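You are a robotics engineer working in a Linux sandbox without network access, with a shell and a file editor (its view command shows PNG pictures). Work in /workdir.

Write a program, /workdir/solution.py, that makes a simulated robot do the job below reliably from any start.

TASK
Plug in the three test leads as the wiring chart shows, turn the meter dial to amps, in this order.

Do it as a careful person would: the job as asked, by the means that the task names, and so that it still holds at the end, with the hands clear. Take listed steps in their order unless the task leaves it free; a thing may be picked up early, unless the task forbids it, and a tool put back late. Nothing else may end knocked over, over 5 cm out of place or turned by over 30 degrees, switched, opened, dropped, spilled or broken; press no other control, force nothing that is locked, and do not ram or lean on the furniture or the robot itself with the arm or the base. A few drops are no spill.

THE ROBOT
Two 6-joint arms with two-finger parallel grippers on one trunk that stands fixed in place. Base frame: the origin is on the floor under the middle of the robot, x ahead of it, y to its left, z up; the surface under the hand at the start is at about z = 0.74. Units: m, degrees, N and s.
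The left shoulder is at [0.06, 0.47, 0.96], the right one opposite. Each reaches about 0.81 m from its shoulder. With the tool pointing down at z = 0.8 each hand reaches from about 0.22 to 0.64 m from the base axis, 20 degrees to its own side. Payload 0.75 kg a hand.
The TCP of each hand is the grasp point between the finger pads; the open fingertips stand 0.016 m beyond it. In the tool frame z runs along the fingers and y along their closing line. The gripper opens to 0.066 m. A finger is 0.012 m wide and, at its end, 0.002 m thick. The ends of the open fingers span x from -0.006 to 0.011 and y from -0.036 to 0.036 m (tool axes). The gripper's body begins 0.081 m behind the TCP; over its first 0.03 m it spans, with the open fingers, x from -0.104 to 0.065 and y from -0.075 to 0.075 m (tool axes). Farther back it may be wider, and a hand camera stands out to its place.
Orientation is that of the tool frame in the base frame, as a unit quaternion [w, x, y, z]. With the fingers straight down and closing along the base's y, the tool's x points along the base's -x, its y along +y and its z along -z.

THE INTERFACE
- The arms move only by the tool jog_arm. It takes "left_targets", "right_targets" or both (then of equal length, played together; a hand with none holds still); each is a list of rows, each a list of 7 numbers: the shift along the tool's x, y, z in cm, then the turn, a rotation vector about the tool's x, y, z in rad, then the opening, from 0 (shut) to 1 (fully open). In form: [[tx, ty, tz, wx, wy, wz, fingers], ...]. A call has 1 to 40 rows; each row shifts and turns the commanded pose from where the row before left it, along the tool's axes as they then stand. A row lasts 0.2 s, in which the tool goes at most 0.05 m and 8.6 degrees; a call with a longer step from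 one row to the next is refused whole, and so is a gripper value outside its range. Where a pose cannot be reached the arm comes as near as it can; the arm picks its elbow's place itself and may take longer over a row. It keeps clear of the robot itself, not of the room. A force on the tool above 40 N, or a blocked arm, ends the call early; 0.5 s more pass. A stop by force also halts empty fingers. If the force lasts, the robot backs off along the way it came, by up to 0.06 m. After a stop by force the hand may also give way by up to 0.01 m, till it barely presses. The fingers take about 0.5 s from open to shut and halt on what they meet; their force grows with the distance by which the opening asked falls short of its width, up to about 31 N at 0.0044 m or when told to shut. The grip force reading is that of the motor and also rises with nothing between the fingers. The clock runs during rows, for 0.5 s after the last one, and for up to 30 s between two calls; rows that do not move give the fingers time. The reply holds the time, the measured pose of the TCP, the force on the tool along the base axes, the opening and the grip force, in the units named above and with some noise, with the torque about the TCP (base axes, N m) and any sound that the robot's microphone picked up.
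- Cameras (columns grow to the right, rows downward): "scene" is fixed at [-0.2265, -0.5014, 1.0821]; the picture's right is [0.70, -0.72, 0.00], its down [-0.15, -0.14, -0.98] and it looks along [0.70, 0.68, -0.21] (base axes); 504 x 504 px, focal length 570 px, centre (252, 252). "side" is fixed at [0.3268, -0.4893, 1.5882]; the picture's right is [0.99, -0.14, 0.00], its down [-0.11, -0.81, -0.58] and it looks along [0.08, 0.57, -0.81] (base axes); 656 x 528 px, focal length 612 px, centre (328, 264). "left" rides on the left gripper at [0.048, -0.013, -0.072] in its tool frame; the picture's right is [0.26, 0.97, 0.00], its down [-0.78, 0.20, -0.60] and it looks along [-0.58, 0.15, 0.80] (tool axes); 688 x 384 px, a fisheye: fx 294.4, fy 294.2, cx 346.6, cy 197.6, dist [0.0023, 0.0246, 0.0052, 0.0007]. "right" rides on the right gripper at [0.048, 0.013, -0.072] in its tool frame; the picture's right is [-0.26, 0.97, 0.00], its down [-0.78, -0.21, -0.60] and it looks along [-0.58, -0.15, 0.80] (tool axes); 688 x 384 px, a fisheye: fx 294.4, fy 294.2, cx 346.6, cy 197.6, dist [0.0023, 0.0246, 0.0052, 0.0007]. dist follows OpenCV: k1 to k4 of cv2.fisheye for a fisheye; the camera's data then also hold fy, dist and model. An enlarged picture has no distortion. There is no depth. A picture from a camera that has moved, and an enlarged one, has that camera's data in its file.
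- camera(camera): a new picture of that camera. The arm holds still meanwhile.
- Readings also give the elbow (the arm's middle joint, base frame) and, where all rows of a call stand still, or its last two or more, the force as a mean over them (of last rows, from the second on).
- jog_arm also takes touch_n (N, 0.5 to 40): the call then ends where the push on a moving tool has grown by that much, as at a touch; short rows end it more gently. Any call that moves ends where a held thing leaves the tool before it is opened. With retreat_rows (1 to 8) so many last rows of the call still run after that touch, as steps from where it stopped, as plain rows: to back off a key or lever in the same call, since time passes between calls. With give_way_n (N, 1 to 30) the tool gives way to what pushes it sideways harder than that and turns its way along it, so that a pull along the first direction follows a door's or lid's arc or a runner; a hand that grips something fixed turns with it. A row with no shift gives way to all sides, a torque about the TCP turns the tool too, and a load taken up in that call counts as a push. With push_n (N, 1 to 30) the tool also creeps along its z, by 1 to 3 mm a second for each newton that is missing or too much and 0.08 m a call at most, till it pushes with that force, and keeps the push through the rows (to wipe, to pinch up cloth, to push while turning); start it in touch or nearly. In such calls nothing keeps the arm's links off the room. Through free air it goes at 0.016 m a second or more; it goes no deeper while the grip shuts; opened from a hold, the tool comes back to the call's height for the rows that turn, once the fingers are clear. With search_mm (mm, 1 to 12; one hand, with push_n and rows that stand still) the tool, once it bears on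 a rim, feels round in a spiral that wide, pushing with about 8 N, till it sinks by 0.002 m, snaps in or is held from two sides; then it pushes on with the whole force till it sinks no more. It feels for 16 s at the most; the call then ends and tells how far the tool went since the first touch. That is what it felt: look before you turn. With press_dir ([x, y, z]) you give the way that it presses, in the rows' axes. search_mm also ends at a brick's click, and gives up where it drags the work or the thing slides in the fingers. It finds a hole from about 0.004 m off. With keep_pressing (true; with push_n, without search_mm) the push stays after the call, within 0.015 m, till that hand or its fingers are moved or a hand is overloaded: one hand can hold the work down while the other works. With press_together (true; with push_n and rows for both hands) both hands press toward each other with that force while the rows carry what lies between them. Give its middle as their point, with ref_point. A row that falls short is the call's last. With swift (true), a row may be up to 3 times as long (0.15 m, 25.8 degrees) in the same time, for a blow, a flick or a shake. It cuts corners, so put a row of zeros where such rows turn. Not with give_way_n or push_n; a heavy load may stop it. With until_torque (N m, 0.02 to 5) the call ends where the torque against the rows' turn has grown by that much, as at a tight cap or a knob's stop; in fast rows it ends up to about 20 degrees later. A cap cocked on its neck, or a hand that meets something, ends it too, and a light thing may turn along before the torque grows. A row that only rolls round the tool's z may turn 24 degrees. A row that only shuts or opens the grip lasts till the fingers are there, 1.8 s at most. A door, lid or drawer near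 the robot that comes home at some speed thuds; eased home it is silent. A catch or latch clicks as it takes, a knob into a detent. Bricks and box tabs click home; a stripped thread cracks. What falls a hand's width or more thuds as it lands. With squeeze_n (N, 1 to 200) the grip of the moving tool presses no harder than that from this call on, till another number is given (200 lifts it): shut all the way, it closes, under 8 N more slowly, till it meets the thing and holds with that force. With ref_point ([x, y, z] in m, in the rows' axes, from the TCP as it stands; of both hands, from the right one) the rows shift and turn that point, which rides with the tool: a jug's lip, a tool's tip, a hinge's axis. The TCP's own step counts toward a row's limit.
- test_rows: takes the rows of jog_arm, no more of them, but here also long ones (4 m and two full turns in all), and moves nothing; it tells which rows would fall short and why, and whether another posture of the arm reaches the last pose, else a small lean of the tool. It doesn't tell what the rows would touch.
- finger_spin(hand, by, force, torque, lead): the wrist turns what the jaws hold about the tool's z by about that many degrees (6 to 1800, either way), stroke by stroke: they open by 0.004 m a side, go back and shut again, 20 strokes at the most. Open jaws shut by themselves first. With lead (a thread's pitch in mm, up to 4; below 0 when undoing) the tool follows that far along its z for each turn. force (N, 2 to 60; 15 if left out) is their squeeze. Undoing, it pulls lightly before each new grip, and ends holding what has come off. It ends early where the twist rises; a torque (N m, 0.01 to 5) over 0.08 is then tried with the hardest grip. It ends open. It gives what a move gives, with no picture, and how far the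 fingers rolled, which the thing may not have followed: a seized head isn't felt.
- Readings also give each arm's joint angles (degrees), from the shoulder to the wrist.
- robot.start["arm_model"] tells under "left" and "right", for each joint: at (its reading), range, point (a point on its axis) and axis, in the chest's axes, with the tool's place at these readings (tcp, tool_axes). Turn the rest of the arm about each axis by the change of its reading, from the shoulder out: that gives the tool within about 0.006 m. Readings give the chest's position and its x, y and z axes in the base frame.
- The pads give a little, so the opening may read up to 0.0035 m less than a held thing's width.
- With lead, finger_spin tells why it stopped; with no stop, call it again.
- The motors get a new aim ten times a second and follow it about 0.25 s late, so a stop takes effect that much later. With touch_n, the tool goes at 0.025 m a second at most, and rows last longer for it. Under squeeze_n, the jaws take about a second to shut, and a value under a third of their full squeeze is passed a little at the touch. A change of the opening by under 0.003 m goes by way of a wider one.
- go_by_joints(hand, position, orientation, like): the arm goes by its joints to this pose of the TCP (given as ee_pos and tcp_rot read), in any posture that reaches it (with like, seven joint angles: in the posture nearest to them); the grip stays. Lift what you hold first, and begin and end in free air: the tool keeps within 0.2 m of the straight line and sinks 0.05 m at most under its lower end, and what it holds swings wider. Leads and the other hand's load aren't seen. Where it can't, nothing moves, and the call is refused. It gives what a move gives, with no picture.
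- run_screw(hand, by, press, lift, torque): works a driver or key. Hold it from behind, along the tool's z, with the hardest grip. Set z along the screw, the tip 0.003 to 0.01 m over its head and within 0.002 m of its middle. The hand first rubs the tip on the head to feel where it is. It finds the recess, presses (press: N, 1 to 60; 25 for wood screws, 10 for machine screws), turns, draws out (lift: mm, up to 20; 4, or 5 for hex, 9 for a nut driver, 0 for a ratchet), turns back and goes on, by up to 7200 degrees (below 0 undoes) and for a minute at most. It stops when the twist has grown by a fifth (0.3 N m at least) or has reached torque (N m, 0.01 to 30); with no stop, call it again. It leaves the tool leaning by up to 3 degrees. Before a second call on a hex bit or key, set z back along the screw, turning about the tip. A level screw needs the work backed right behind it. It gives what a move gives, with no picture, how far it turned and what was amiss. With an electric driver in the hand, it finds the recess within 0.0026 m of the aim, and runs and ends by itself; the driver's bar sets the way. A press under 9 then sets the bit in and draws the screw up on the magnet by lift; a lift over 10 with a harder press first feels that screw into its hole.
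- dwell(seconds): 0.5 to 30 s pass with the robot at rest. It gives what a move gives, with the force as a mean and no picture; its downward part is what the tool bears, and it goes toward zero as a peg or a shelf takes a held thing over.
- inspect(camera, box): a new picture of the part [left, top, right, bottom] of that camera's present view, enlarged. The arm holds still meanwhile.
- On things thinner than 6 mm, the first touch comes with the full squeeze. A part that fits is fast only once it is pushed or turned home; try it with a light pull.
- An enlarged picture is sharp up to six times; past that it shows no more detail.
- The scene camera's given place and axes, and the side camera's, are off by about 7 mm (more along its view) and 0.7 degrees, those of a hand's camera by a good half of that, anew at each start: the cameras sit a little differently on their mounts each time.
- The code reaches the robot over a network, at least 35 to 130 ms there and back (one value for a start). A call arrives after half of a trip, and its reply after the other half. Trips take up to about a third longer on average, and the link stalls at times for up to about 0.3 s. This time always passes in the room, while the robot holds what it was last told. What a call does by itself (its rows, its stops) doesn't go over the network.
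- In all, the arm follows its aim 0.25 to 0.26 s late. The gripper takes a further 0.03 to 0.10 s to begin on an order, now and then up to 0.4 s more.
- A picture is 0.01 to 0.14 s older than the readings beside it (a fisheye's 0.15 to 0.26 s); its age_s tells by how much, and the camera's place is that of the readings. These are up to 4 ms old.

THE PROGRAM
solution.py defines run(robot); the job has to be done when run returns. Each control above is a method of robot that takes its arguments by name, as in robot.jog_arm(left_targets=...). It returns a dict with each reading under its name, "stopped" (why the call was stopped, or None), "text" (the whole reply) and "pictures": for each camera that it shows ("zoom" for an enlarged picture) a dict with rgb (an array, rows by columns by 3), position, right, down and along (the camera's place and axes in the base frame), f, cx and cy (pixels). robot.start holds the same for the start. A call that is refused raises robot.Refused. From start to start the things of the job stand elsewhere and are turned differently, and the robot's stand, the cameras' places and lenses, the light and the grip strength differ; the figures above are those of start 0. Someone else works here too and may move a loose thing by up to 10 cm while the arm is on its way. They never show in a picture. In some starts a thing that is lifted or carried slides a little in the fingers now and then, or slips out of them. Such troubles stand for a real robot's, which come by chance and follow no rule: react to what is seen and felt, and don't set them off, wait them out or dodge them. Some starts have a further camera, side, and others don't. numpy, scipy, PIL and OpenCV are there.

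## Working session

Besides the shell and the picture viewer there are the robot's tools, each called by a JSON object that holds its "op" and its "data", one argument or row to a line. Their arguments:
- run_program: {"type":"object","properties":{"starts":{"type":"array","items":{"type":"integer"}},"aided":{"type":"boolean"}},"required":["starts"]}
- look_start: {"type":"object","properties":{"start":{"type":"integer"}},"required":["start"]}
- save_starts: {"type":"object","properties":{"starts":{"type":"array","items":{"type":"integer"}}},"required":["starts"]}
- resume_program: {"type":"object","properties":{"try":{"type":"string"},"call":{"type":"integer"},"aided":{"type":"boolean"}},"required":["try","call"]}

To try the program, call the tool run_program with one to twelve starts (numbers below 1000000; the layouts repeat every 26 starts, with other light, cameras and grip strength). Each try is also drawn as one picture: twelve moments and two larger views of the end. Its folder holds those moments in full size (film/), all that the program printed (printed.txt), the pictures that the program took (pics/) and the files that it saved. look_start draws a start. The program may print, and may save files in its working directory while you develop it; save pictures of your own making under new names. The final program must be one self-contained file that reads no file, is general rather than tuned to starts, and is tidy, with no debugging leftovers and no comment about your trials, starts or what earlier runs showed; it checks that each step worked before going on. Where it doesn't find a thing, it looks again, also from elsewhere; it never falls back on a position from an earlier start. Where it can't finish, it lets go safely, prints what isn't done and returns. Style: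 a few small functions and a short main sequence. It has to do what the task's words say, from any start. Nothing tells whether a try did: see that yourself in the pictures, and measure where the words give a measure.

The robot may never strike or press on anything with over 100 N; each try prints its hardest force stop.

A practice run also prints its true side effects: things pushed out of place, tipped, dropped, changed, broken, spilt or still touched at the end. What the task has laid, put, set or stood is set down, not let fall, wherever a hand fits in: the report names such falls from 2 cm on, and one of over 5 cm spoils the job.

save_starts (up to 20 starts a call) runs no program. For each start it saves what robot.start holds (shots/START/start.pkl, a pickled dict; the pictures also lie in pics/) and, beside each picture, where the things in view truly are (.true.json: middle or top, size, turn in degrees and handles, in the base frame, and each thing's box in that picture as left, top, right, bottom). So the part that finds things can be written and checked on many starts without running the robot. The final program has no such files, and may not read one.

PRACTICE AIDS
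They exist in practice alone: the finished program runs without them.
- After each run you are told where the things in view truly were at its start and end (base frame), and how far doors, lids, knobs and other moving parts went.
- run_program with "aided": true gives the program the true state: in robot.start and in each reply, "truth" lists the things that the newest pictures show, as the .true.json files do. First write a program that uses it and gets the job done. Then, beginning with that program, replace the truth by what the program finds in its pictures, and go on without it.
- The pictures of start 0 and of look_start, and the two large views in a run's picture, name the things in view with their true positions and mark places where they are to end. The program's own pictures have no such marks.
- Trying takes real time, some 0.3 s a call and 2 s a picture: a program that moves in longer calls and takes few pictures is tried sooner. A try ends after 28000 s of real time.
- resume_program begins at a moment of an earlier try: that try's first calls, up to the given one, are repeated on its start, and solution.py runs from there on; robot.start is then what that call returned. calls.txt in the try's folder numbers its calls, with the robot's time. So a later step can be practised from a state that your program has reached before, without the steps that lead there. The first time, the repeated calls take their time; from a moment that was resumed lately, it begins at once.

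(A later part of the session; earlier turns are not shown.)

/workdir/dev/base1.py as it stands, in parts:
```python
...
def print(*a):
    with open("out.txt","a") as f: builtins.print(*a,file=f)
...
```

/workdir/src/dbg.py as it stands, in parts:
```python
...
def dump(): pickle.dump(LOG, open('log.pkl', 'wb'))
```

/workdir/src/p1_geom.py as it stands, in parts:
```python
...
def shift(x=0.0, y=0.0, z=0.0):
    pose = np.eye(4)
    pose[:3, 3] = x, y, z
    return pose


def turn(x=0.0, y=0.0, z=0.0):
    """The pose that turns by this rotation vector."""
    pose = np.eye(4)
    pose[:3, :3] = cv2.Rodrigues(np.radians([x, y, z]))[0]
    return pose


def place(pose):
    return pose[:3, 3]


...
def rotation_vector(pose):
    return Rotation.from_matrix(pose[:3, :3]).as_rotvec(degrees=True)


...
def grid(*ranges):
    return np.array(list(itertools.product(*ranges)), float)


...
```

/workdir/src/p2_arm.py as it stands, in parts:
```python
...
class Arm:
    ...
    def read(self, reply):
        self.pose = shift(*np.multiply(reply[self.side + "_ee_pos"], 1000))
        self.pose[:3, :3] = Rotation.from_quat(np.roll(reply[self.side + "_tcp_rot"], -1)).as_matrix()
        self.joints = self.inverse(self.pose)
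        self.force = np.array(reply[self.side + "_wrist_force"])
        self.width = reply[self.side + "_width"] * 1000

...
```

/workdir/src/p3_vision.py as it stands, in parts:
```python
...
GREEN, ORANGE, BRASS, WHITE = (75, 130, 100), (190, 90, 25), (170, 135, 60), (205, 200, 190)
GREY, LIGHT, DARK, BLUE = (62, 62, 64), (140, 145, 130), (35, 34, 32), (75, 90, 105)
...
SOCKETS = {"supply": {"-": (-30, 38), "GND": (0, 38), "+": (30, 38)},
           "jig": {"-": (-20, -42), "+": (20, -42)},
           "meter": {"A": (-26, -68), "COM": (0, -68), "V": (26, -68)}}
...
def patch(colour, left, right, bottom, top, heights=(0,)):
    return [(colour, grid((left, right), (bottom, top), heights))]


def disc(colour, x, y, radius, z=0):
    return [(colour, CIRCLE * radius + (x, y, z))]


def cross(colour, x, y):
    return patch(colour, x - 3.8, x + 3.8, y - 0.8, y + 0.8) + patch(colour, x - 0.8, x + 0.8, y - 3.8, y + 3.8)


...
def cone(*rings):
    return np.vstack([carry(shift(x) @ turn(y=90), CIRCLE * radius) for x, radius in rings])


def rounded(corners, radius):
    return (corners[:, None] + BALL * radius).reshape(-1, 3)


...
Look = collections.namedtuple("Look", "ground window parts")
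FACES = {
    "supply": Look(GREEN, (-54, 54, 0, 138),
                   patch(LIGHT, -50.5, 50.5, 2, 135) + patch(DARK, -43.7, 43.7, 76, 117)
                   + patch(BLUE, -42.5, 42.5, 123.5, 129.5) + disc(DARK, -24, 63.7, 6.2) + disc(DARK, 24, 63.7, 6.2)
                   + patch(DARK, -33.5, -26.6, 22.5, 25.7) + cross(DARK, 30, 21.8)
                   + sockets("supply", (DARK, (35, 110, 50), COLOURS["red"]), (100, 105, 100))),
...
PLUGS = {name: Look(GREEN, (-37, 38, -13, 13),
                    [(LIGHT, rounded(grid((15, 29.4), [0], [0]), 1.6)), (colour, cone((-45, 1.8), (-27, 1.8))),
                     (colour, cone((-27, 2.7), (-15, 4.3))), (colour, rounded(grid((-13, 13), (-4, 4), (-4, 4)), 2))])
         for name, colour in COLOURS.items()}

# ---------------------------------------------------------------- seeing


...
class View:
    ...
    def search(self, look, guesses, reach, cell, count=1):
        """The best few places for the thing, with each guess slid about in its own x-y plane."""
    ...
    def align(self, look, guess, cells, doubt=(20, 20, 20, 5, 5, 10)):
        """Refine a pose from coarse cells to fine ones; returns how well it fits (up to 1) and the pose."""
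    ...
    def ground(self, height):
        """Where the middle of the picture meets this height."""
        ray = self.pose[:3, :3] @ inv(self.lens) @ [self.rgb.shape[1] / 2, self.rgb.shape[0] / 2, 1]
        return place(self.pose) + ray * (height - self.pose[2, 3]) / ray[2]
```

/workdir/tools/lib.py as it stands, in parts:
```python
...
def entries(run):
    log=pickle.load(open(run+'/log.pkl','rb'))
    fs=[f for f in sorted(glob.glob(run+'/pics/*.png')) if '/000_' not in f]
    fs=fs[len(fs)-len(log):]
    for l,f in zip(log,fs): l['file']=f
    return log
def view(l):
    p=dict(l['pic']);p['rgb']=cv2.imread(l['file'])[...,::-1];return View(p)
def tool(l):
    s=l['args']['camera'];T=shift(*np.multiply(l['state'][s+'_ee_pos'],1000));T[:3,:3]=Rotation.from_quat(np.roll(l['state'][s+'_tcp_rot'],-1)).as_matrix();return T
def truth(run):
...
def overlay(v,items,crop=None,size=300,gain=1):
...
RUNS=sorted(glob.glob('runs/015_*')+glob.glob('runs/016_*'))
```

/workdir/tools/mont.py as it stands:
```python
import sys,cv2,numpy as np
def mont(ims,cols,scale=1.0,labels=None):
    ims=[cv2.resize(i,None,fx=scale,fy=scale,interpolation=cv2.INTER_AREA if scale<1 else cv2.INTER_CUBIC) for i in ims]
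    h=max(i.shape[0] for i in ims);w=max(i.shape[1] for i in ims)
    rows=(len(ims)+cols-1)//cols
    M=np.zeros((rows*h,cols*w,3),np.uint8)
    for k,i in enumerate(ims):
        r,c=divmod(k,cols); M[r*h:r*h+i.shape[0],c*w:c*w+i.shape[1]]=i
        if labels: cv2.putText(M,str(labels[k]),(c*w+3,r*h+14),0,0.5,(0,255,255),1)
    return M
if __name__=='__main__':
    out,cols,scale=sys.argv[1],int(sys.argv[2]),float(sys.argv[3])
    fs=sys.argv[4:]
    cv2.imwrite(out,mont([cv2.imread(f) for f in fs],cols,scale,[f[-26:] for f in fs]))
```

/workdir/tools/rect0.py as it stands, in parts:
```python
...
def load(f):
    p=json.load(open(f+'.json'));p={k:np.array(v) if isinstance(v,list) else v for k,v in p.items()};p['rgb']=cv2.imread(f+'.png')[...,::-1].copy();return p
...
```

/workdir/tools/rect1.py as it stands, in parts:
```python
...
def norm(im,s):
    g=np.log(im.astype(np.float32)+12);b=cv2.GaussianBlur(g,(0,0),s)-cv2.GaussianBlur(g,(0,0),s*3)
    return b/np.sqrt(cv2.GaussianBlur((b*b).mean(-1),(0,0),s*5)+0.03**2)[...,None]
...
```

View /workdir/v/a.png

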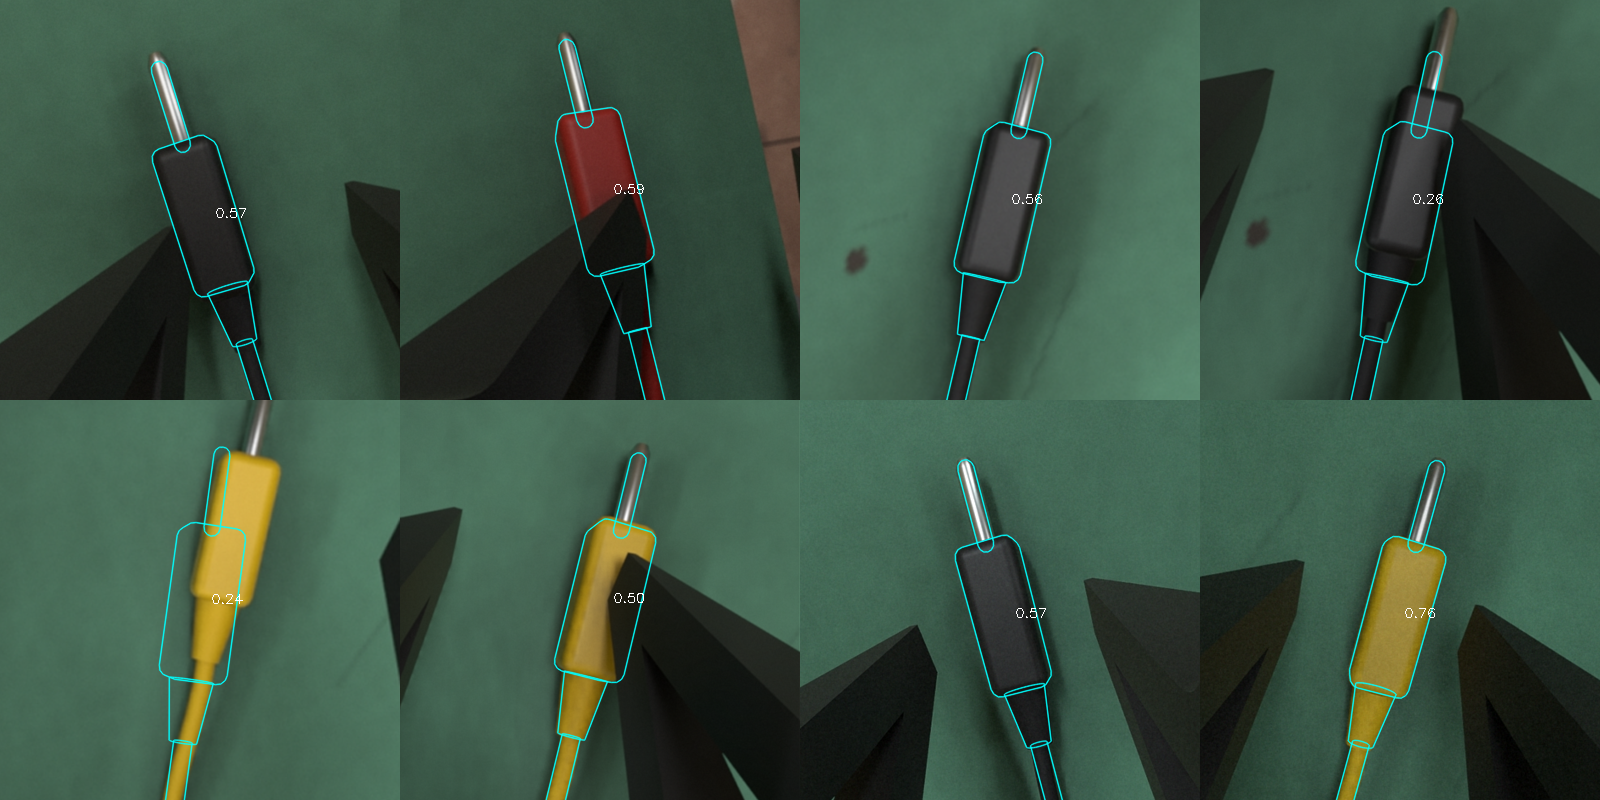

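```bash
cd /workdir && cat >> tools/lib.py <<'E'
def flat(v,pose,w,k):
    seen=inv(v.pose)@pose;W=v.lens@seen[:3,[0,1,3]]@[[1/k,0,w[0]],[0,1/k,w[2]],[0,0,1]]
    return cv2.warpPerspective(v.rgb[...,::-1],W,(int((w[1]-w[0])*k),int((w[3]-w[2])*k)),flags=cv2.WARP_INVERSE_MAP|cv2.INTER_CUBIC)
def marks(im,w,k,step=5):
    im=np.ascontiguousarray(np.uint8(np.clip(im,0,255)))
    for x in range(-200,200,step):
        for y in range(-200,200,step):
            cv2.drawMarker(im,(int((x-w[0])*k),int((y-w[2])*k)),(255,255,0),0,3 if x and y else 7)
        if x%(2*step)==0:
            cv2.putText(im,str(x),(int((x-w[0])*k)-8,12),0,.35,(0,255,255));cv2.putText(im,str(x),(0,int((x-w[2])*k)+4),0,.35,(0,255,255))
    return im
E
cat > tools/t2.py <<'E'
from lib import *
ims=[];w=(-25,12,-48,48)
for run in RUNS[3:5]:
  for side in('right','left'):
    for tag in('high','low'):
        l=[l for l in entries(run) if l['tag'].startswith(tag) and l['args']['camera']==side][1]
        ims.append(marks(flat(view(l),tool(l)@shift(z=16),w,6)*1.8,w,6))
  print(place(inv(tool(l))@view(l).pose))
A=[];w=(-36,38,-10,10)
for c in('red','yellow'):
  S=[]
  for run in RUNS[1:]:
    F,PL=truth(run)
    for l in entries(run):
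        if l['tag']=='low '+c:
            v=view(l);T=tool(l);P=min([p for k,p in PL if k==c],key=lambda p:norm(place(p)-place(T)));look=PLUGS[c]
            s,Q=v.align(look,v.search(look,[P@turn(z=a) for a in(-10,0,10)],30,1.2)[0],(1.2,.6,.3,.3),(20,20,20,.5,.5,20))
            e=place(inv(Q)@v.pose)
            if s>.7 and abs(e[1])<22:S.append(flat(v,Q,w,12)[::int(np.sign(e[1]))]);print(e,end='')
  A.append(marks(np.mean(S,0)*1.3,w,12))
cv2.imwrite('v/a.png',np.vstack([mont(ims,8),np.hstack(A)]))
E
python3 tools/t2.py
```

```text
[ 48.6 -13.3 -72.1]
[ 48.4 -12.6 -72.5]
[-18.7  -9.1 112.2][ -8.1   6.4 121.1][ -9.3 -19.3 127.5][-12.8  12.8 123.3][ -7.  -20.8 125. ][ -7.9  14.9 120. ][ 15.7   4.7 128.8][-14.8 -12.9 118.7][-24.3 -16.2 124.9][-12.9   7.9 126.8][-25.1 -15.4 109.9][  4.4  13.1 114.6][ -8.6 -18.1 129.7][-11.1  13.  121.7][ -5.4 -17.4 122.6][ -4.5  18.2 117.7][ -4.5 -18.9 124.3][-13.6  14.8 123.4][-13.2   8.9 127.9]
```

View /workdir/v/a.png

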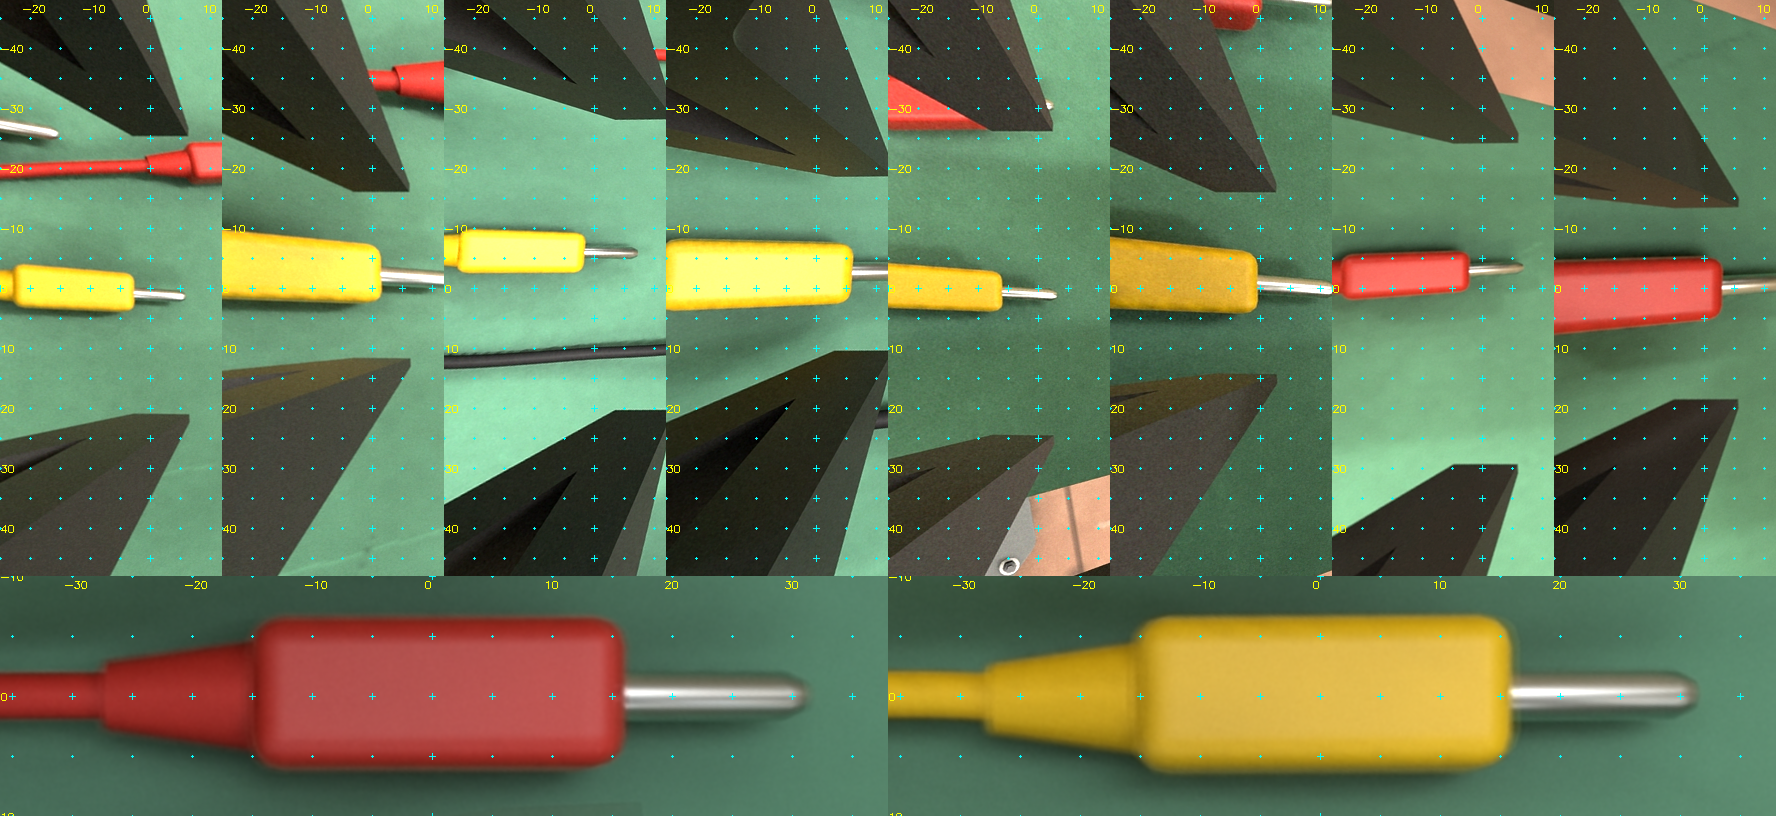

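```bash
cd /workdir && python3 - <<'E'
s=open('src/p3_vision.py').read()
s=s.replace("(LIGHT, rounded(grid((15, 29.4), [0], [0]), 1.6))","(LIGHT, cone((15, 1.7), (29, 1.7), (31, 0.8)))")
s=s.replace("cone((-27, 2.7), (-15, 4.3))","cone((-27, 2.7), (-15, 4.4))")
s=s.replace('''# ---------------------------------------------------------------- seeing
''','''
def fingertips(opening):
    """The look of the fingers, from the middle between their ends."""
    half = opening / 2
    finger = np.vstack([grid((-5, 5), (half, half + 1.5), [0]), grid((-15, 15), (half, half + 11.5), [-40])])
    return Look(GREEN, (-20, 12, -half - 14, half + 14), [(DARK, finger), (DARK, finger * (1, -1, 1))])


# ---------------------------------------------------------------- seeing
''')
open('src/p3_vision.py','w').write(s)
E
cat > tools/t3.py <<'E'
from lib import *
M={};A=[]
for run in RUNS:
  for side in('right','left'):
    o=[]
    for l in entries(run):
        if l['args']['camera']==side and l['tag'].split()[0] in('look','high'):
            v=view(l);T=tool(l)@shift(z=16);look=fingertips(l['state'][side+'_width']*1000)
            g=v.search(look,[T@shift(-z*.55,0,z) for z in range(-12,13,4)],14,.8)[0]
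            s,Q=v.align(look,g,(.8,.3),(20,20,20,.05,.05,.5));o.append((s,place(inv(T)@Q),shift(z=16)@inv(Q)@v.pose,l['tag'][0]))
    good=[x for x in o if x[0]>.5];b=max(o,key=lambda x:x[0]);M[run,side]=b[2];A.append(b[1])
    print(run[-7:],side,' '.join(f'{x[3]}{x[0]:.2f}' for x in o),b[1],np.ptp([x[1] for x in good],axis=0))
print(np.mean(A,0),np.std(A,0));pickle.dump(M,open('dev/mounts.pkl','wb'))
E
python3 tools/t3.py
cat >> tools/lib.py <<'E'
def cview(run,l):
    v=view(l);v.pose=tool(l)@pickle.load(open('dev/mounts.pkl','rb'))[run,l['args']['camera']];return v
E
cat > tools/t4.py <<'E'
from lib import *
ims=[]
STRIP={'meter':(-46,46,-89,-56),'jig':(-46,46,-56,-28),'supply':(-46,46,14,74)}
for run in RUNS:
    F,PL=truth(run)
    for l in entries(run):
        w=l['tag'].split()
        if w[0] in('far','near'):
            v=cview(run,l);T=tool(l);P=F[w[1]];t=time.time();look=FACES[w[1]]._replace(window=STRIP[w[1]]);c=shift(0,list(SOCKETS[w[1]].values())[0][1])
            g=v.search(look,[P@c@shift(z=z)@turn(z=a)@inv(c) for a in(-6,0,6) for z in ((-6,0,6) if w[1]!='supply' else range(-18,19,6))],36,1.2)[0]
            s,Q=v.align(look,g,(1.2,.6,.3));d=inv(P@c)@Q@c
            ims.append((s,overlay(v,[(look,Q@c@inv(c),f'{s:.2f}')],1,400,1.5)))
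            if w[0]=='far': o=f"{run[-2:]} {l['args']['camera'][0]} {w[1]:6} {s:.2f} {place(d)} {rotation_vector(d)}";d0=d
            else: print(o,f'{s:.2f}',place(d)-place(d0),rotation_vector(d)-rotation_vector(d0))
print(time.time()-t);ims.sort(key=lambda x:x[0])
cv2.imwrite('v/a.png',mont([i[1] for i in ims[:7]+ims[-1:]],4))
E
python3 tools/t4.py
```

```text
start54 right l0.41 l0.65 l0.61 l0.49 h0.77 h0.74 h0.31 [1.9 5.7 0.3] [0.8 0.9 0.3]
start54 left l0.73 l0.77 l0.44 l0.51 h0.70 h0.75 h0.52 [ 7.1  1.4 -4.4] [3.  3.4 8.8]
start55 right l0.35 l0.61 l0.51 l0.43 h0.73 h0.75 h0.52 [ 7.  -1.2  2.4] [3.  1.  3.5]
start55 left l0.67 l0.71 l0.36 l0.63 h0.70 h0.57 [ 3.3 -4.6  0.5] [2.5 1.5 3.2]
start57 right l0.54 l0.60 l0.56 l0.65 h0.73 h0.73 h0.68 [ 7.1 -3.5 -3.7] [0.6 0.9 0.5]
start57 left l0.67 l0.71 l0.52 l0.44 h0.54 h0.68 [ 3.8 -3.8 -3.4] [0.8 0.7 1.1]
start61 right l0.44 l0.60 l0.56 l0.47 h0.27 h0.70 h0.69 [-1.4 -3.4  6.1] [0.9 0.6 1.3]
start61 left l0.63 l0.73 l0.44 l0.54 h0.57 h0.65 h0.73 [ 7.3 -3.4  1.8] [0.8 0.4 0.8]
start66 right l0.52 l0.74 l0.45 l0.44 h0.73 h0.56 h0.68 [-0.8 -0.7 -1.4] [0.8 0.3 1.1]
start66 left l0.82 l0.73 l0.49 l0.59 h0.69 h0.70 [ 3.5  1.6 -6.4] [0.5 0.1 1.1]
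start73 right l0.69 l0.67 l0.56 l0.55 h0.73 h0.76 h0.45 [ 0.1 -0.8  1.8] [0.9 1.3 1. ]
start73 left l0.73 l0.77 l0.47 l0.52 h0.52 h0.67 h0.50 [ 1.4 -1.3 -1.8] [0.7 1.  1.1]
start77 right l0.43 l0.70 l0.47 l0.49 h0.48 h0.69 h0.76 [ 6.  -2.9 -3.4] [0.9 0.2 0.2]
start77 left l0.69 l0.72 l0.47 l0.43 h0.73 h0.72 [ 1.5 -0.2  1.2] [0.3 0.3 1.2]
start85 right l0.44 l0.70 l0.36 l0.49 h0.63 h0.26 h0.75 [2.3 1.3 6.1] [0.5 0.5 0.2]
start85 left l0.79 l0.62 l0.43 l0.50 h0.74 h0.76 [-1.3 -0.   1.1] [0.8 0.3 0.9]
[ 3.  -1.  -0.2] [3.  2.6 3.5]
54 r meter  0.71 [-5.3 14.1 12.2] [ 3.  -2.4  1.8] 0.71 [-0.8 -1.2 -0.4] [ 0.1 -0.2 -0.3]
54 r jig    0.79 [-0.8  8.9  0.7] [ 0.1 -4.   0.7] 0.75 [-1.7 -0.6 -0.2] [ 0.2  0.  -0.1]
54 l meter  0.75 [14.   2.9 10.8] [ 3.4 -0.6 -0.3] 0.72 [ 0.2 -1.5 -1.2] [-0.1  0.1  0.1]
54 l jig    0.79 [15.1  3.1 10.1] [ 2.6 -0.9 -0.7] 0.77 [ 0.3 -2.  -1.8] [-0.   0.1 -0. ]
54 l supply 0.46 [13.6 14.   1.6] [ 5.3 -1.4  0.9] 0.28 [-0.  -1.1  2.1] [ 0.4  0.2 -0.1]
55 r meter  0.76 [14.2 12.1  5.9] [ 0.8 -1.6 -1.5] 0.70 [-1.8  0.4 -0.2] [0.4 0.3 0. ]
55 r jig    0.79 [16.1  9.2  0.6] [-0.6 -1.9 -1.9] 0.77 [-1.3  0.1 -0. ] [ 0.4  0.1 -0.1]
55 l jig    0.77 [1.1 5.6 2.8] [ 0.4  1.3 -1.8] 0.77 [-0.1 -1.  -0.5] [ 0.1  0.1 -0.2]
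55 l supply 0.59 [3.1 1.4 1. ] [ 1.4 -2.3 -2.2] 0.56 [ 0.4  0.2 -0.8] [0.1 0.1 0.1]
57 r meter  0.81 [-15.5  -1.2   4.4] [ 0.5 -0.8  4.2] 0.76 [ 0.7 -1.  -0.6] [-0.2 -0.1 -0. ]
57 r jig    0.84 [-13.2  -2.6   3.2] [ 0.6 -1.4  3.4] 0.82 [-0.2 -0.8  0.1] [0.3 0.  0.1]
57 l supply 0.48 [9.4 0.8 7.9] [ 1.5 -1.   2.2] 0.42 [-0.6 -0.1  0.1] [-0.3  0.2 -0.1]
61 r meter  0.78 [-12.7  -2.7   4.9] [0.6 1.  2.2] 0.73 [ 0.7 -1.2 -0.6] [-0.3  0.1  0.2]
61 r jig    0.77 [-17.1   0.6   3. ] [-0.5 -0.2  1.3] 0.77 [ 0.7  0.  -0.3] [ 0.4 -0.1 -0.1]
61 l meter  0.77 [16.9 -5.7  6.8] [ 2.4  1.3 -3.8] 0.66 [-0.  -1.1 -0.2] [ 0.1  0.  -0.1]
61 l jig    0.83 [11.4 -8.7  6. ] [ 1.9 -0.  -4.7] 0.81 [-0.9 -0.4 -0.7] [0.1 0.1 0.1]
61 l supply 0.68 [15.7  3.  15.5] [ 1.1 -4.4  0.2] 0.50 [-1.1 -0.9  0.5] [-0.4 -0.1 -0.1]
66 r meter  0.79 [-12.7  -2.    7.7] [1.6 2.2 1. ] 0.74 [ 0.3 -0.9 -0.3] [-0.1  0.1  0. ]
66 l meter  0.74 [11.8 -1.7  6.3] [ 0.  -1.7 -0. ] 0.64 [ 0.  -0.6  0. ] [-0.1 -0.1 -0.2]
66 l jig    0.80 [ 9.9 -4.4  1.8] [-1.3 -2.1 -0.9] 0.80 [-0.7 -0.1 -0.3] [0.3 0.1 0. ]
66 l supply 0.70 [ 9.5 -0.1  7. ] [ 1.5 -0.3  2.1] 0.68 [-0.7 -0.   0.4] [-0.1  0.  -0. ]
73 r meter  0.80 [-22.3  -7.3   2. ] [-0.4  2.9  2. ] 0.80 [ 1.1 -0.9 -0.8] [-0.2  0.2 -0.1]
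73 r jig    0.82 [-21.9  -6.5   4. ] [0.4 2.9 1.4] 0.80 [ 1.8 -0.5 -0.3] [ 0.2 -0.1  0.1]
73 l jig    0.81 [ 9.  -9.8 -0.1] [-1.4  0.3 -4.5] 0.76 [-0.1  0.5  1.3] [ 0.3 -0.1  0.1]
73 l supply 0.67 [ 9.4 -2.7 15.9] [-1.1 -3.4 -0.3] 0.61 [-0.9  0.8 -0.5] [0.2 0.1 0.1]
77 r meter  0.75 [ 3.1 -1.5 -1.2] [-1.6  2.8 -2.8] 0.68 [0.3 0.7 1.6] [ 0.1 -0.1 -0.1]
77 r jig    0.81 [ 1.9  0.7 -0.6] [-1.7  3.  -3.3] 0.78 [0.1 0.5 0.1] [ 0.2 -0.1 -0.1]
77 l supply 0.69 [1.5 1.2 4. ] [0.5 0.2 1. ] 0.50 [-0.5  0.7 -0.1] [0.3 0.1 0. ]
85 r meter  0.78 [-0.3  7.8  6.1] [ 0.9 -2.1  1.1] 0.76 [-1.5 -0.8  0.1] [-0.   0.2 -0. ]
85 l jig    0.81 [-3.  -0.6 -3.9] [-2.9 -0.2 -0.2] 0.77 [-0.3  0.9  0.5] [0.1 0.1 0.1]
85 l supply 0.73 [-3.9 -3.4  5.3] [-1.4  1.4  0. ] 0.68 [ 0.7  1.3 -0.9] [ 0.5 -0.2  0.2]
0.5378317832946777
```

View /workdir/v/a.png

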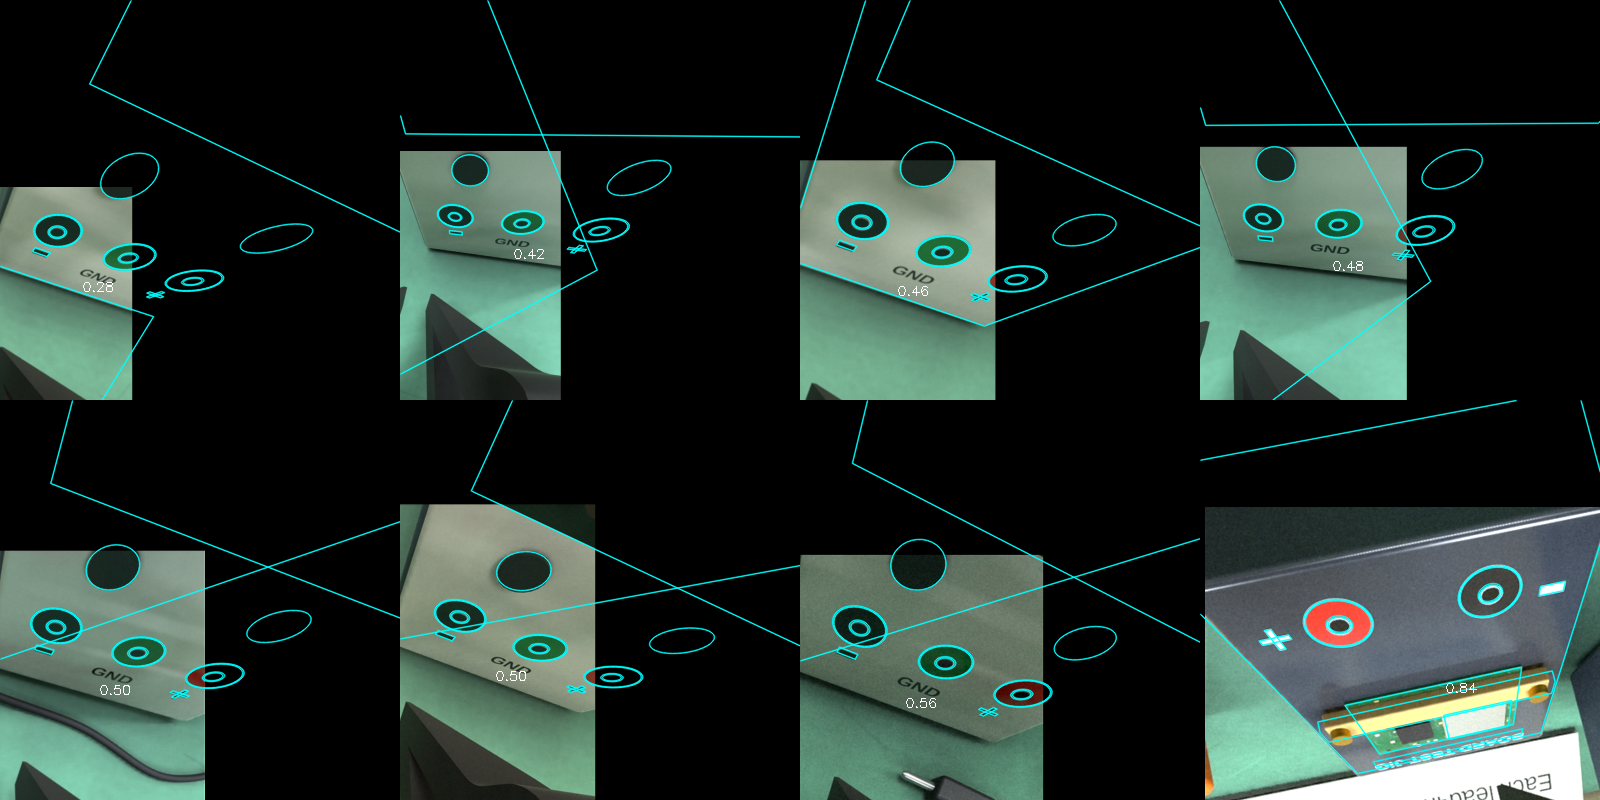

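```bash
cd /workdir && sed -i 's/T=tool(l)@shift(z=16)/T=tool(l)@shift(2.5,0,16)/; s/shift(z=16)@inv(Q)/shift(2.5,0,16)@inv(Q)/' tools/t3.py && python3 tools/t3.py | tail -1
cat > tools/t5.py <<'E'
from lib import *
ims=[];tt=0
for run in RUNS:
    F,PL=truth(run);res={n:[] for n in F}
    for l in entries(run):
        if l['tag']=='look':
            v=cview(run,l);T=tool(l);t=time.time()
            for n in F:
                look=FACES[n];h={'supply':70,'jig':30,'meter':36}[n];c=v.ground(740+h)
                if n=='supply': G=[shift(*c)@turn(z=a)@turn(x=90)@shift(0,-70,z) for a in range(-135,-44,15) for z in range(-160,161,40)]
                else: G=[shift(*c)@turn(z=a) for a in range(-140,-39,5)]
                g=v.search(look,G,180,3)[0]
                s,Q=v.align(look,g,(3,1.5,.8),(20,20,20,10,10,10))
                up=1 if n=='supply' else 2
                lev=shift(*place(T))@turn(*np.degrees(np.cross(Q[:3,up],[0,0,1])))@shift(*-place(T));Q2=lev@Q
                e=place(Q2)-place(F[n]);ok=norm(place(Q)-place(F[n]))<50
                res[n].append(f'{s:.2f}{e.round().astype(int)}' if ok and s>.4 else f'({s:.2f})' if ok else f'x{s:.2f}')
            tt=time.time()-t
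    for n in res: print(run[-2:],n[0],*res[n])
print(tt)
E
python3 tools/t5.py
```

```text
[ 0.5 -1.  -0.2] [3.  2.6 3.5]
54 j x0.09 x0.14 0.64[10 -2 -6] x0.12 x0.10 x0.16 0.63[ 8  8 -6] (0.28)
54 m 0.69[ 1 -3 -6] x0.21 0.86[ 6 -2 -4] 0.82[ 0 -4 -6] x0.08 x0.22 0.73[14  5 -6] x0.10
54 s x0.16 x0.16 x0.24 x0.12 x0.09 x0.10 x0.15 0.68[ 7  8 -1]
55 j x0.08 0.62[ 1 -2  0] 0.68[-2 -5 -5] x0.10 x0.10 0.67[  0 -10  -5] 0.71[-1 -8 -5] x0.24
55 s x0.11 x0.25 x0.15 x0.11 0.54[ 0 -6  4] x0.13 (0.35) 0.76[ 0 -2  3]
55 m (0.35) x0.20 0.79[ 3 -2 -2] 0.75[-1 -2 -2] x0.12 x0.17 0.58[-6 -7 -3] x0.18
57 s x0.12 x0.16 x0.23 x0.19 x0.09 (0.38) 0.69[-2 -4  4] 0.58[ 1 -3  5]
57 m (0.32) x0.20 x0.20 0.85[1 6 0] x0.11 x0.08 x0.07 x0.19
57 j x0.05 x0.08 0.64[ 3  6 -2] (0.29) x0.14 x0.09 0.63[ 2 -7 -4] x0.17
61 s x0.09 x0.19 x0.17 x0.14 0.63[-2 -9  0] x0.19 (0.38) 0.64[ 0 -6  3]
61 m (0.27) x0.26 0.84[0 7 0] 0.78[ 1  3 -2] x0.09 x0.11 x0.21 x0.14
61 j x0.07 x0.14 0.66[ 3  5 -2] x0.05 x0.09 0.45[  2  -8 -17] 0.73[ -2 -12  -7] x0.07
66 j x0.22 x0.04 0.44[10  4  4] x0.12 0.46[ 6 -6 -4] 0.57[4 5 0] 0.65[6 4 4] 0.54[  5  -1 -10]
66 s x0.12 x0.12 x0.15 x0.21 0.75[1 0 2] x0.17 x0.23 0.73[-1 -2  4]
66 m x0.21 (0.35) 0.86[ 0 -1  0] 0.66[ 6  0 -1] x0.07 x0.15 0.76[ 4  0 -2] x0.11
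73 j x0.04 0.59[ 7 -1  0] 0.66[9 7 1] 0.50[15  3  0] x0.05 x0.13 (0.40) x0.14
73 s x0.16 x0.18 (0.35) x0.18 x0.12 0.76[ -1 -16   2] 0.76[  2 -10   6] 0.50[-7 -9  6]
73 m 0.65[ 5 -5 -2] x0.15 x0.20 0.86[1 1 1] x0.05 x0.17 x0.12 x0.11
77 s x0.11 x0.10 (0.13) x0.23 x0.11 0.67[1 0 4] 0.76[ 1 -1  5] 0.49[ 4 -1  5]
77 j x0.07 0.61[ 5 -5 -1] 0.66[ 4  3 -3] (0.33) x0.12 x0.13 0.61[ -1 -10  -3] x0.12
77 m x0.27 x0.11 x0.18 0.85[-1 -7  1] x0.12 x0.14 x0.13 x0.10
85 m (0.32) x0.16 0.72[ 6  3 -2] 0.78[-1  2 -4] x0.11 x0.06 0.62[-4 -3 -1] x0.11
85 s x0.13 x0.10 x0.17 x0.20 0.64[ 0 -4  4] x0.08 x0.13 0.77[ 0 -2  5]
85 j x0.17 x0.09 0.51[-2 11  0] x0.13 x0.09 0.60[ 3 -2 -9] 0.66[ 1  1 -7] (0.38)
1.1923394203186035
```

```bash
cd /workdir && cat > tools/t6.py <<'E'
from lib import *
ims=[];tt=0
for run in RUNS:
    F,PL=truth(run);res=[[] for p in PL];bad=[]
    for l in entries(run):
        if l['tag']=='look':
            v=cview(run,l);T=tool(l);t=time.time()
            for n,look in PLUGS.items():
                for g in v.search(look,[shift(*v.ground(746))@turn(z=a) for a in range(0,360,12)],190,2,3):
                    s,Q=v.align(look,g,(1.5,.8),(20,20,10,.5,.5,20))
                    k=[i for i,(c,P) in enumerate(PL) if c==n and norm(place(P)-place(Q))<55 and P[:3,0]@Q[:3,0]>.9]
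                    if k: res[k[0]].append(round(s*100))
                    else: bad.append((round(s*100),n[0]));ims.append((s,overlay(v,[(look,Q,f'{n}{s:.2f}')],1.5,200,1.3)))
            tt=time.time()-t
    print(run[-2:],*[f'{c[0]}{r}' for (c,_),r in zip(PL,res)],sorted(bad)[::-1][:4])
print(tt);ims.sort(key=lambda x:-x[0]);cv2.imwrite('v/a.png',mont([i[1] for i in ims[:32:2]],8))
E
python3 tools/t6.py
```

```text
54 b[76, 76, 57] b[69, 40, 69, 54, 75] y[83, 61] y[84, 80] r[91] r[91] [(73, 'b'), (68, 'r'), (66, 'y'), (65, 'r')]
55 b[70, 65, 31, 65] b[67, 37, 38, 70] y[80, 50, 84, 82] y[84] r[90, 86, 91, 91] r[91] [(72, 'b'), (72, 'b'), (71, 'r'), (66, 'r')]
57 b[70, 47, 64, 36, 71, 44] b[62, 68, 43] y[74, 80, 76, 38, 82, 80] y[75, 79] r[88, 89] r[90, 88] [(68, 'r'), (67, 'r'), (62, 'y'), (62, 'r')]
61 b[38, 66, 46, 74, 51] b[38] y[83, 58, 83, 54] y[77, 24, 83] r[89, 89, 68] r[88, 85] [(70, 'b'), (68, 'r'), (68, 'r'), (67, 'b')]
66 b[] b[75, 79, 30, 73, 32, 77, 56] y[81, 73, 86] y[85, 86] r[92, 92] r[89, 74, 90, 85] [(72, 'b'), (71, 'r'), (69, 'r'), (68, 'r')]
73 b[30, 40, 68, 36] b[71, 38, 42] y[83, 55] y[83, 68, 80, 67] r[90] r[92] [(66, 'r'), (65, 'y'), (55, 'y'), (54, 'y')]
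77 b[66, 69, 43, 69] b[51, 70] y[81, 83, 51, 22] y[] r[86, 37, 87, 30, 89] r[90, 88] [(69, 'b'), (68, 'r'), (68, 'b'), (67, 'r')]
85 b[69] b[68, 37, 74, 33] y[81, 41] y[79, 42, 84, 77, 50, 83] r[89, 84] r[61, 90, 89] [(70, 'b'), (68, 'r'), (68, 'r'), (66, 'b')]
1.3456082344055176
```

View /workdir/v/a.png

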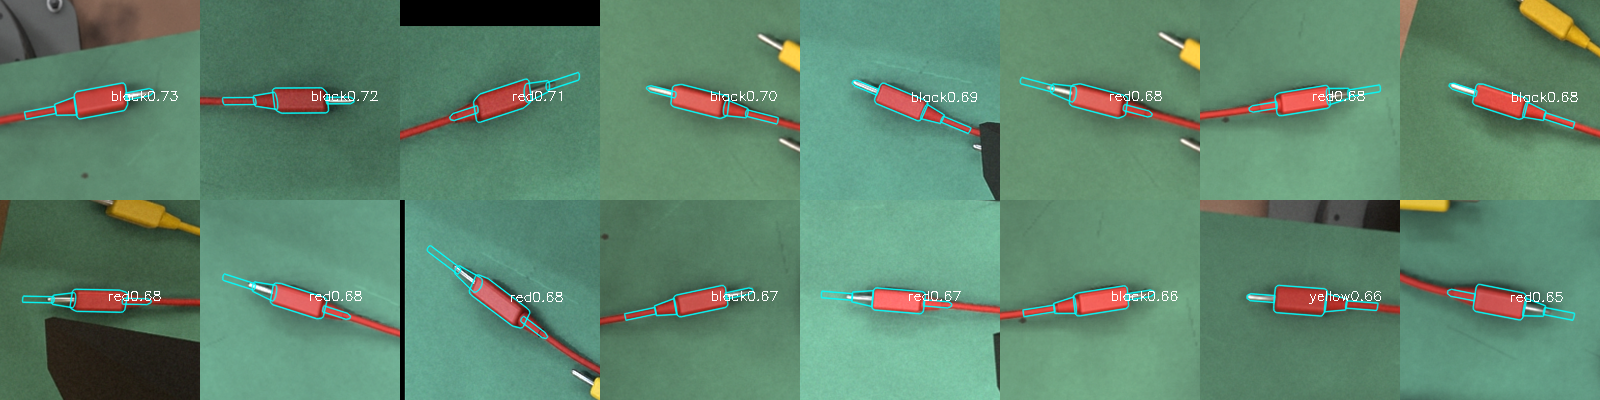

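```bash
cd /workdir && cat > tools/t7.py <<'E'
from lib import *
X=[]
for run in RUNS:
    F,PL=truth(run);out=[]
    for l in entries(run):
        w=l['tag'].split()
        if w[0] in('high','low'):
            v=cview(run,l);T=tool(l);P=min([p for c,p in PL if c==w[1]],key=lambda p:norm(place(p)-place(T)));look=PLUGS[w[1]]
            g=v.search(look,[P@turn(z=a) for a in(-10,0,10)],40,1.2)[0]
            s,Q=v.align(look,g,(1.2,.6,.3),(20,20,20,.5,.5,20))
            if w[0]=='high': Q0,T0,s0=Q,T,s;continue
            s2,Q2=v.align(look,Q,(.3,.3,.2),(20,20,20,.5,30,20))
            d=place(inv(Q0)@Q);h=T0[2,3]-T[2,3];par=-np.degrees(d[0]/h);fit=rotation_vector(inv(Q)@Q2)[1]
            if min(s,s0)>.5: out.append(f"{l['args']['camera'][0]}{w[1][0]} {-par:.1f}/{fit:.1f} z{Q[2,3]-746:.0f}");X.append((-par,fit,d[2],Q[2,3]-746))
    print(run[-2:],' | '.join(out))
X=np.array(X);print(np.corrcoef(X[:,0],X[:,1])[0,1],X.mean(0),X.std(0))
ims=[]
dial=Look(GREY,(-30,30,-30,30),disc(DARK,0,0,21,0)+disc(DARK,0,0,21,4)+patch(DARK,-19,19,-5,5,(4,))+patch(DARK,-19,19,-5,5,(18,))+patch(WHITE,5,18,-1.5,1.5,(18,)))
for run in (RUNS[3],RUNS[4],RUNS[5]):
    F,PL=truth(run)
    for l in entries(run):
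        if l['tag']=='far meter' or l['tag']=='look' and l['n']<10 and l['n']>7:
            v=cview(run,l);look=FACES['meter']._replace(window=(-46,46,-89,-56)) if l['tag']!='look' else FACES['meter']
            s,Q=v.align(look,v.search(look,[F['meter']],36,1.2)[0],(1.2,.6,.3))
            if s>.6: ims.append(overlay(v,[(dial,Q@shift(0,-12)@turn(z=180))],1,330,2.2))
cv2.imwrite('v/a.png',mont(ims[:5],5))
E
python3 tools/t7.py
```

```text
54 rb -5.2/1.9 z-3 | ry -3.9/2.4 z3 | rr -4.8/-4.8 z4 | ly -7.0/-1.8 z6 | lr -6.0/-0.1 z-1
55 rb -0.0/4.1 z-0 | ry -0.1/6.2 z1 | rr -0.8/-1.8 z3 | ly -0.8/0.3 z-1 | lr -0.4/2.4 z-1
57 ry -2.8/4.6 z-1 | rr -1.2/6.5 z-2 | lr 1.2/12.5 z-6
61 rb -0.1/-14.5 z-3 | ry 0.2/9.3 z-5 | rr -1.0/7.1 z-3 | lb -1.9/3.4 z-4 | ly -0.2/3.7 z-5 | lr 0.3/0.2 z-6
66 rb -1.7/3.5 z-6 | ry -0.2/14.0 z-5 | rr -0.6/5.8 z-3 | ly 0.2/5.1 z-5 | lr 0.4/7.1 z-5
73 ry -0.6/8.0 z-5 | rr -1.6/1.3 z-5 | lb 1.6/1.4 z-7 | ly 1.8/7.4 z-6 | lr 3.3/8.9 z-7
77 rb 1.3/7.4 z-4 | ry 0.8/9.5 z-1 | rr 0.9/6.2 z-3 | ly 0.6/-1.0 z-3 | lr 0.9/2.0 z-2
85 rb -1.5/4.5 z-2 | ry -3.0/2.5 z-4 | rr -1.6/4.1 z0 | ly 2.4/8.1 z-5 | lr 1.6/12.4 z-4
0.4384080291233227 [-0.8  4.1  0.  -2.8] [2.2 5.1 1.9 3.1]
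```

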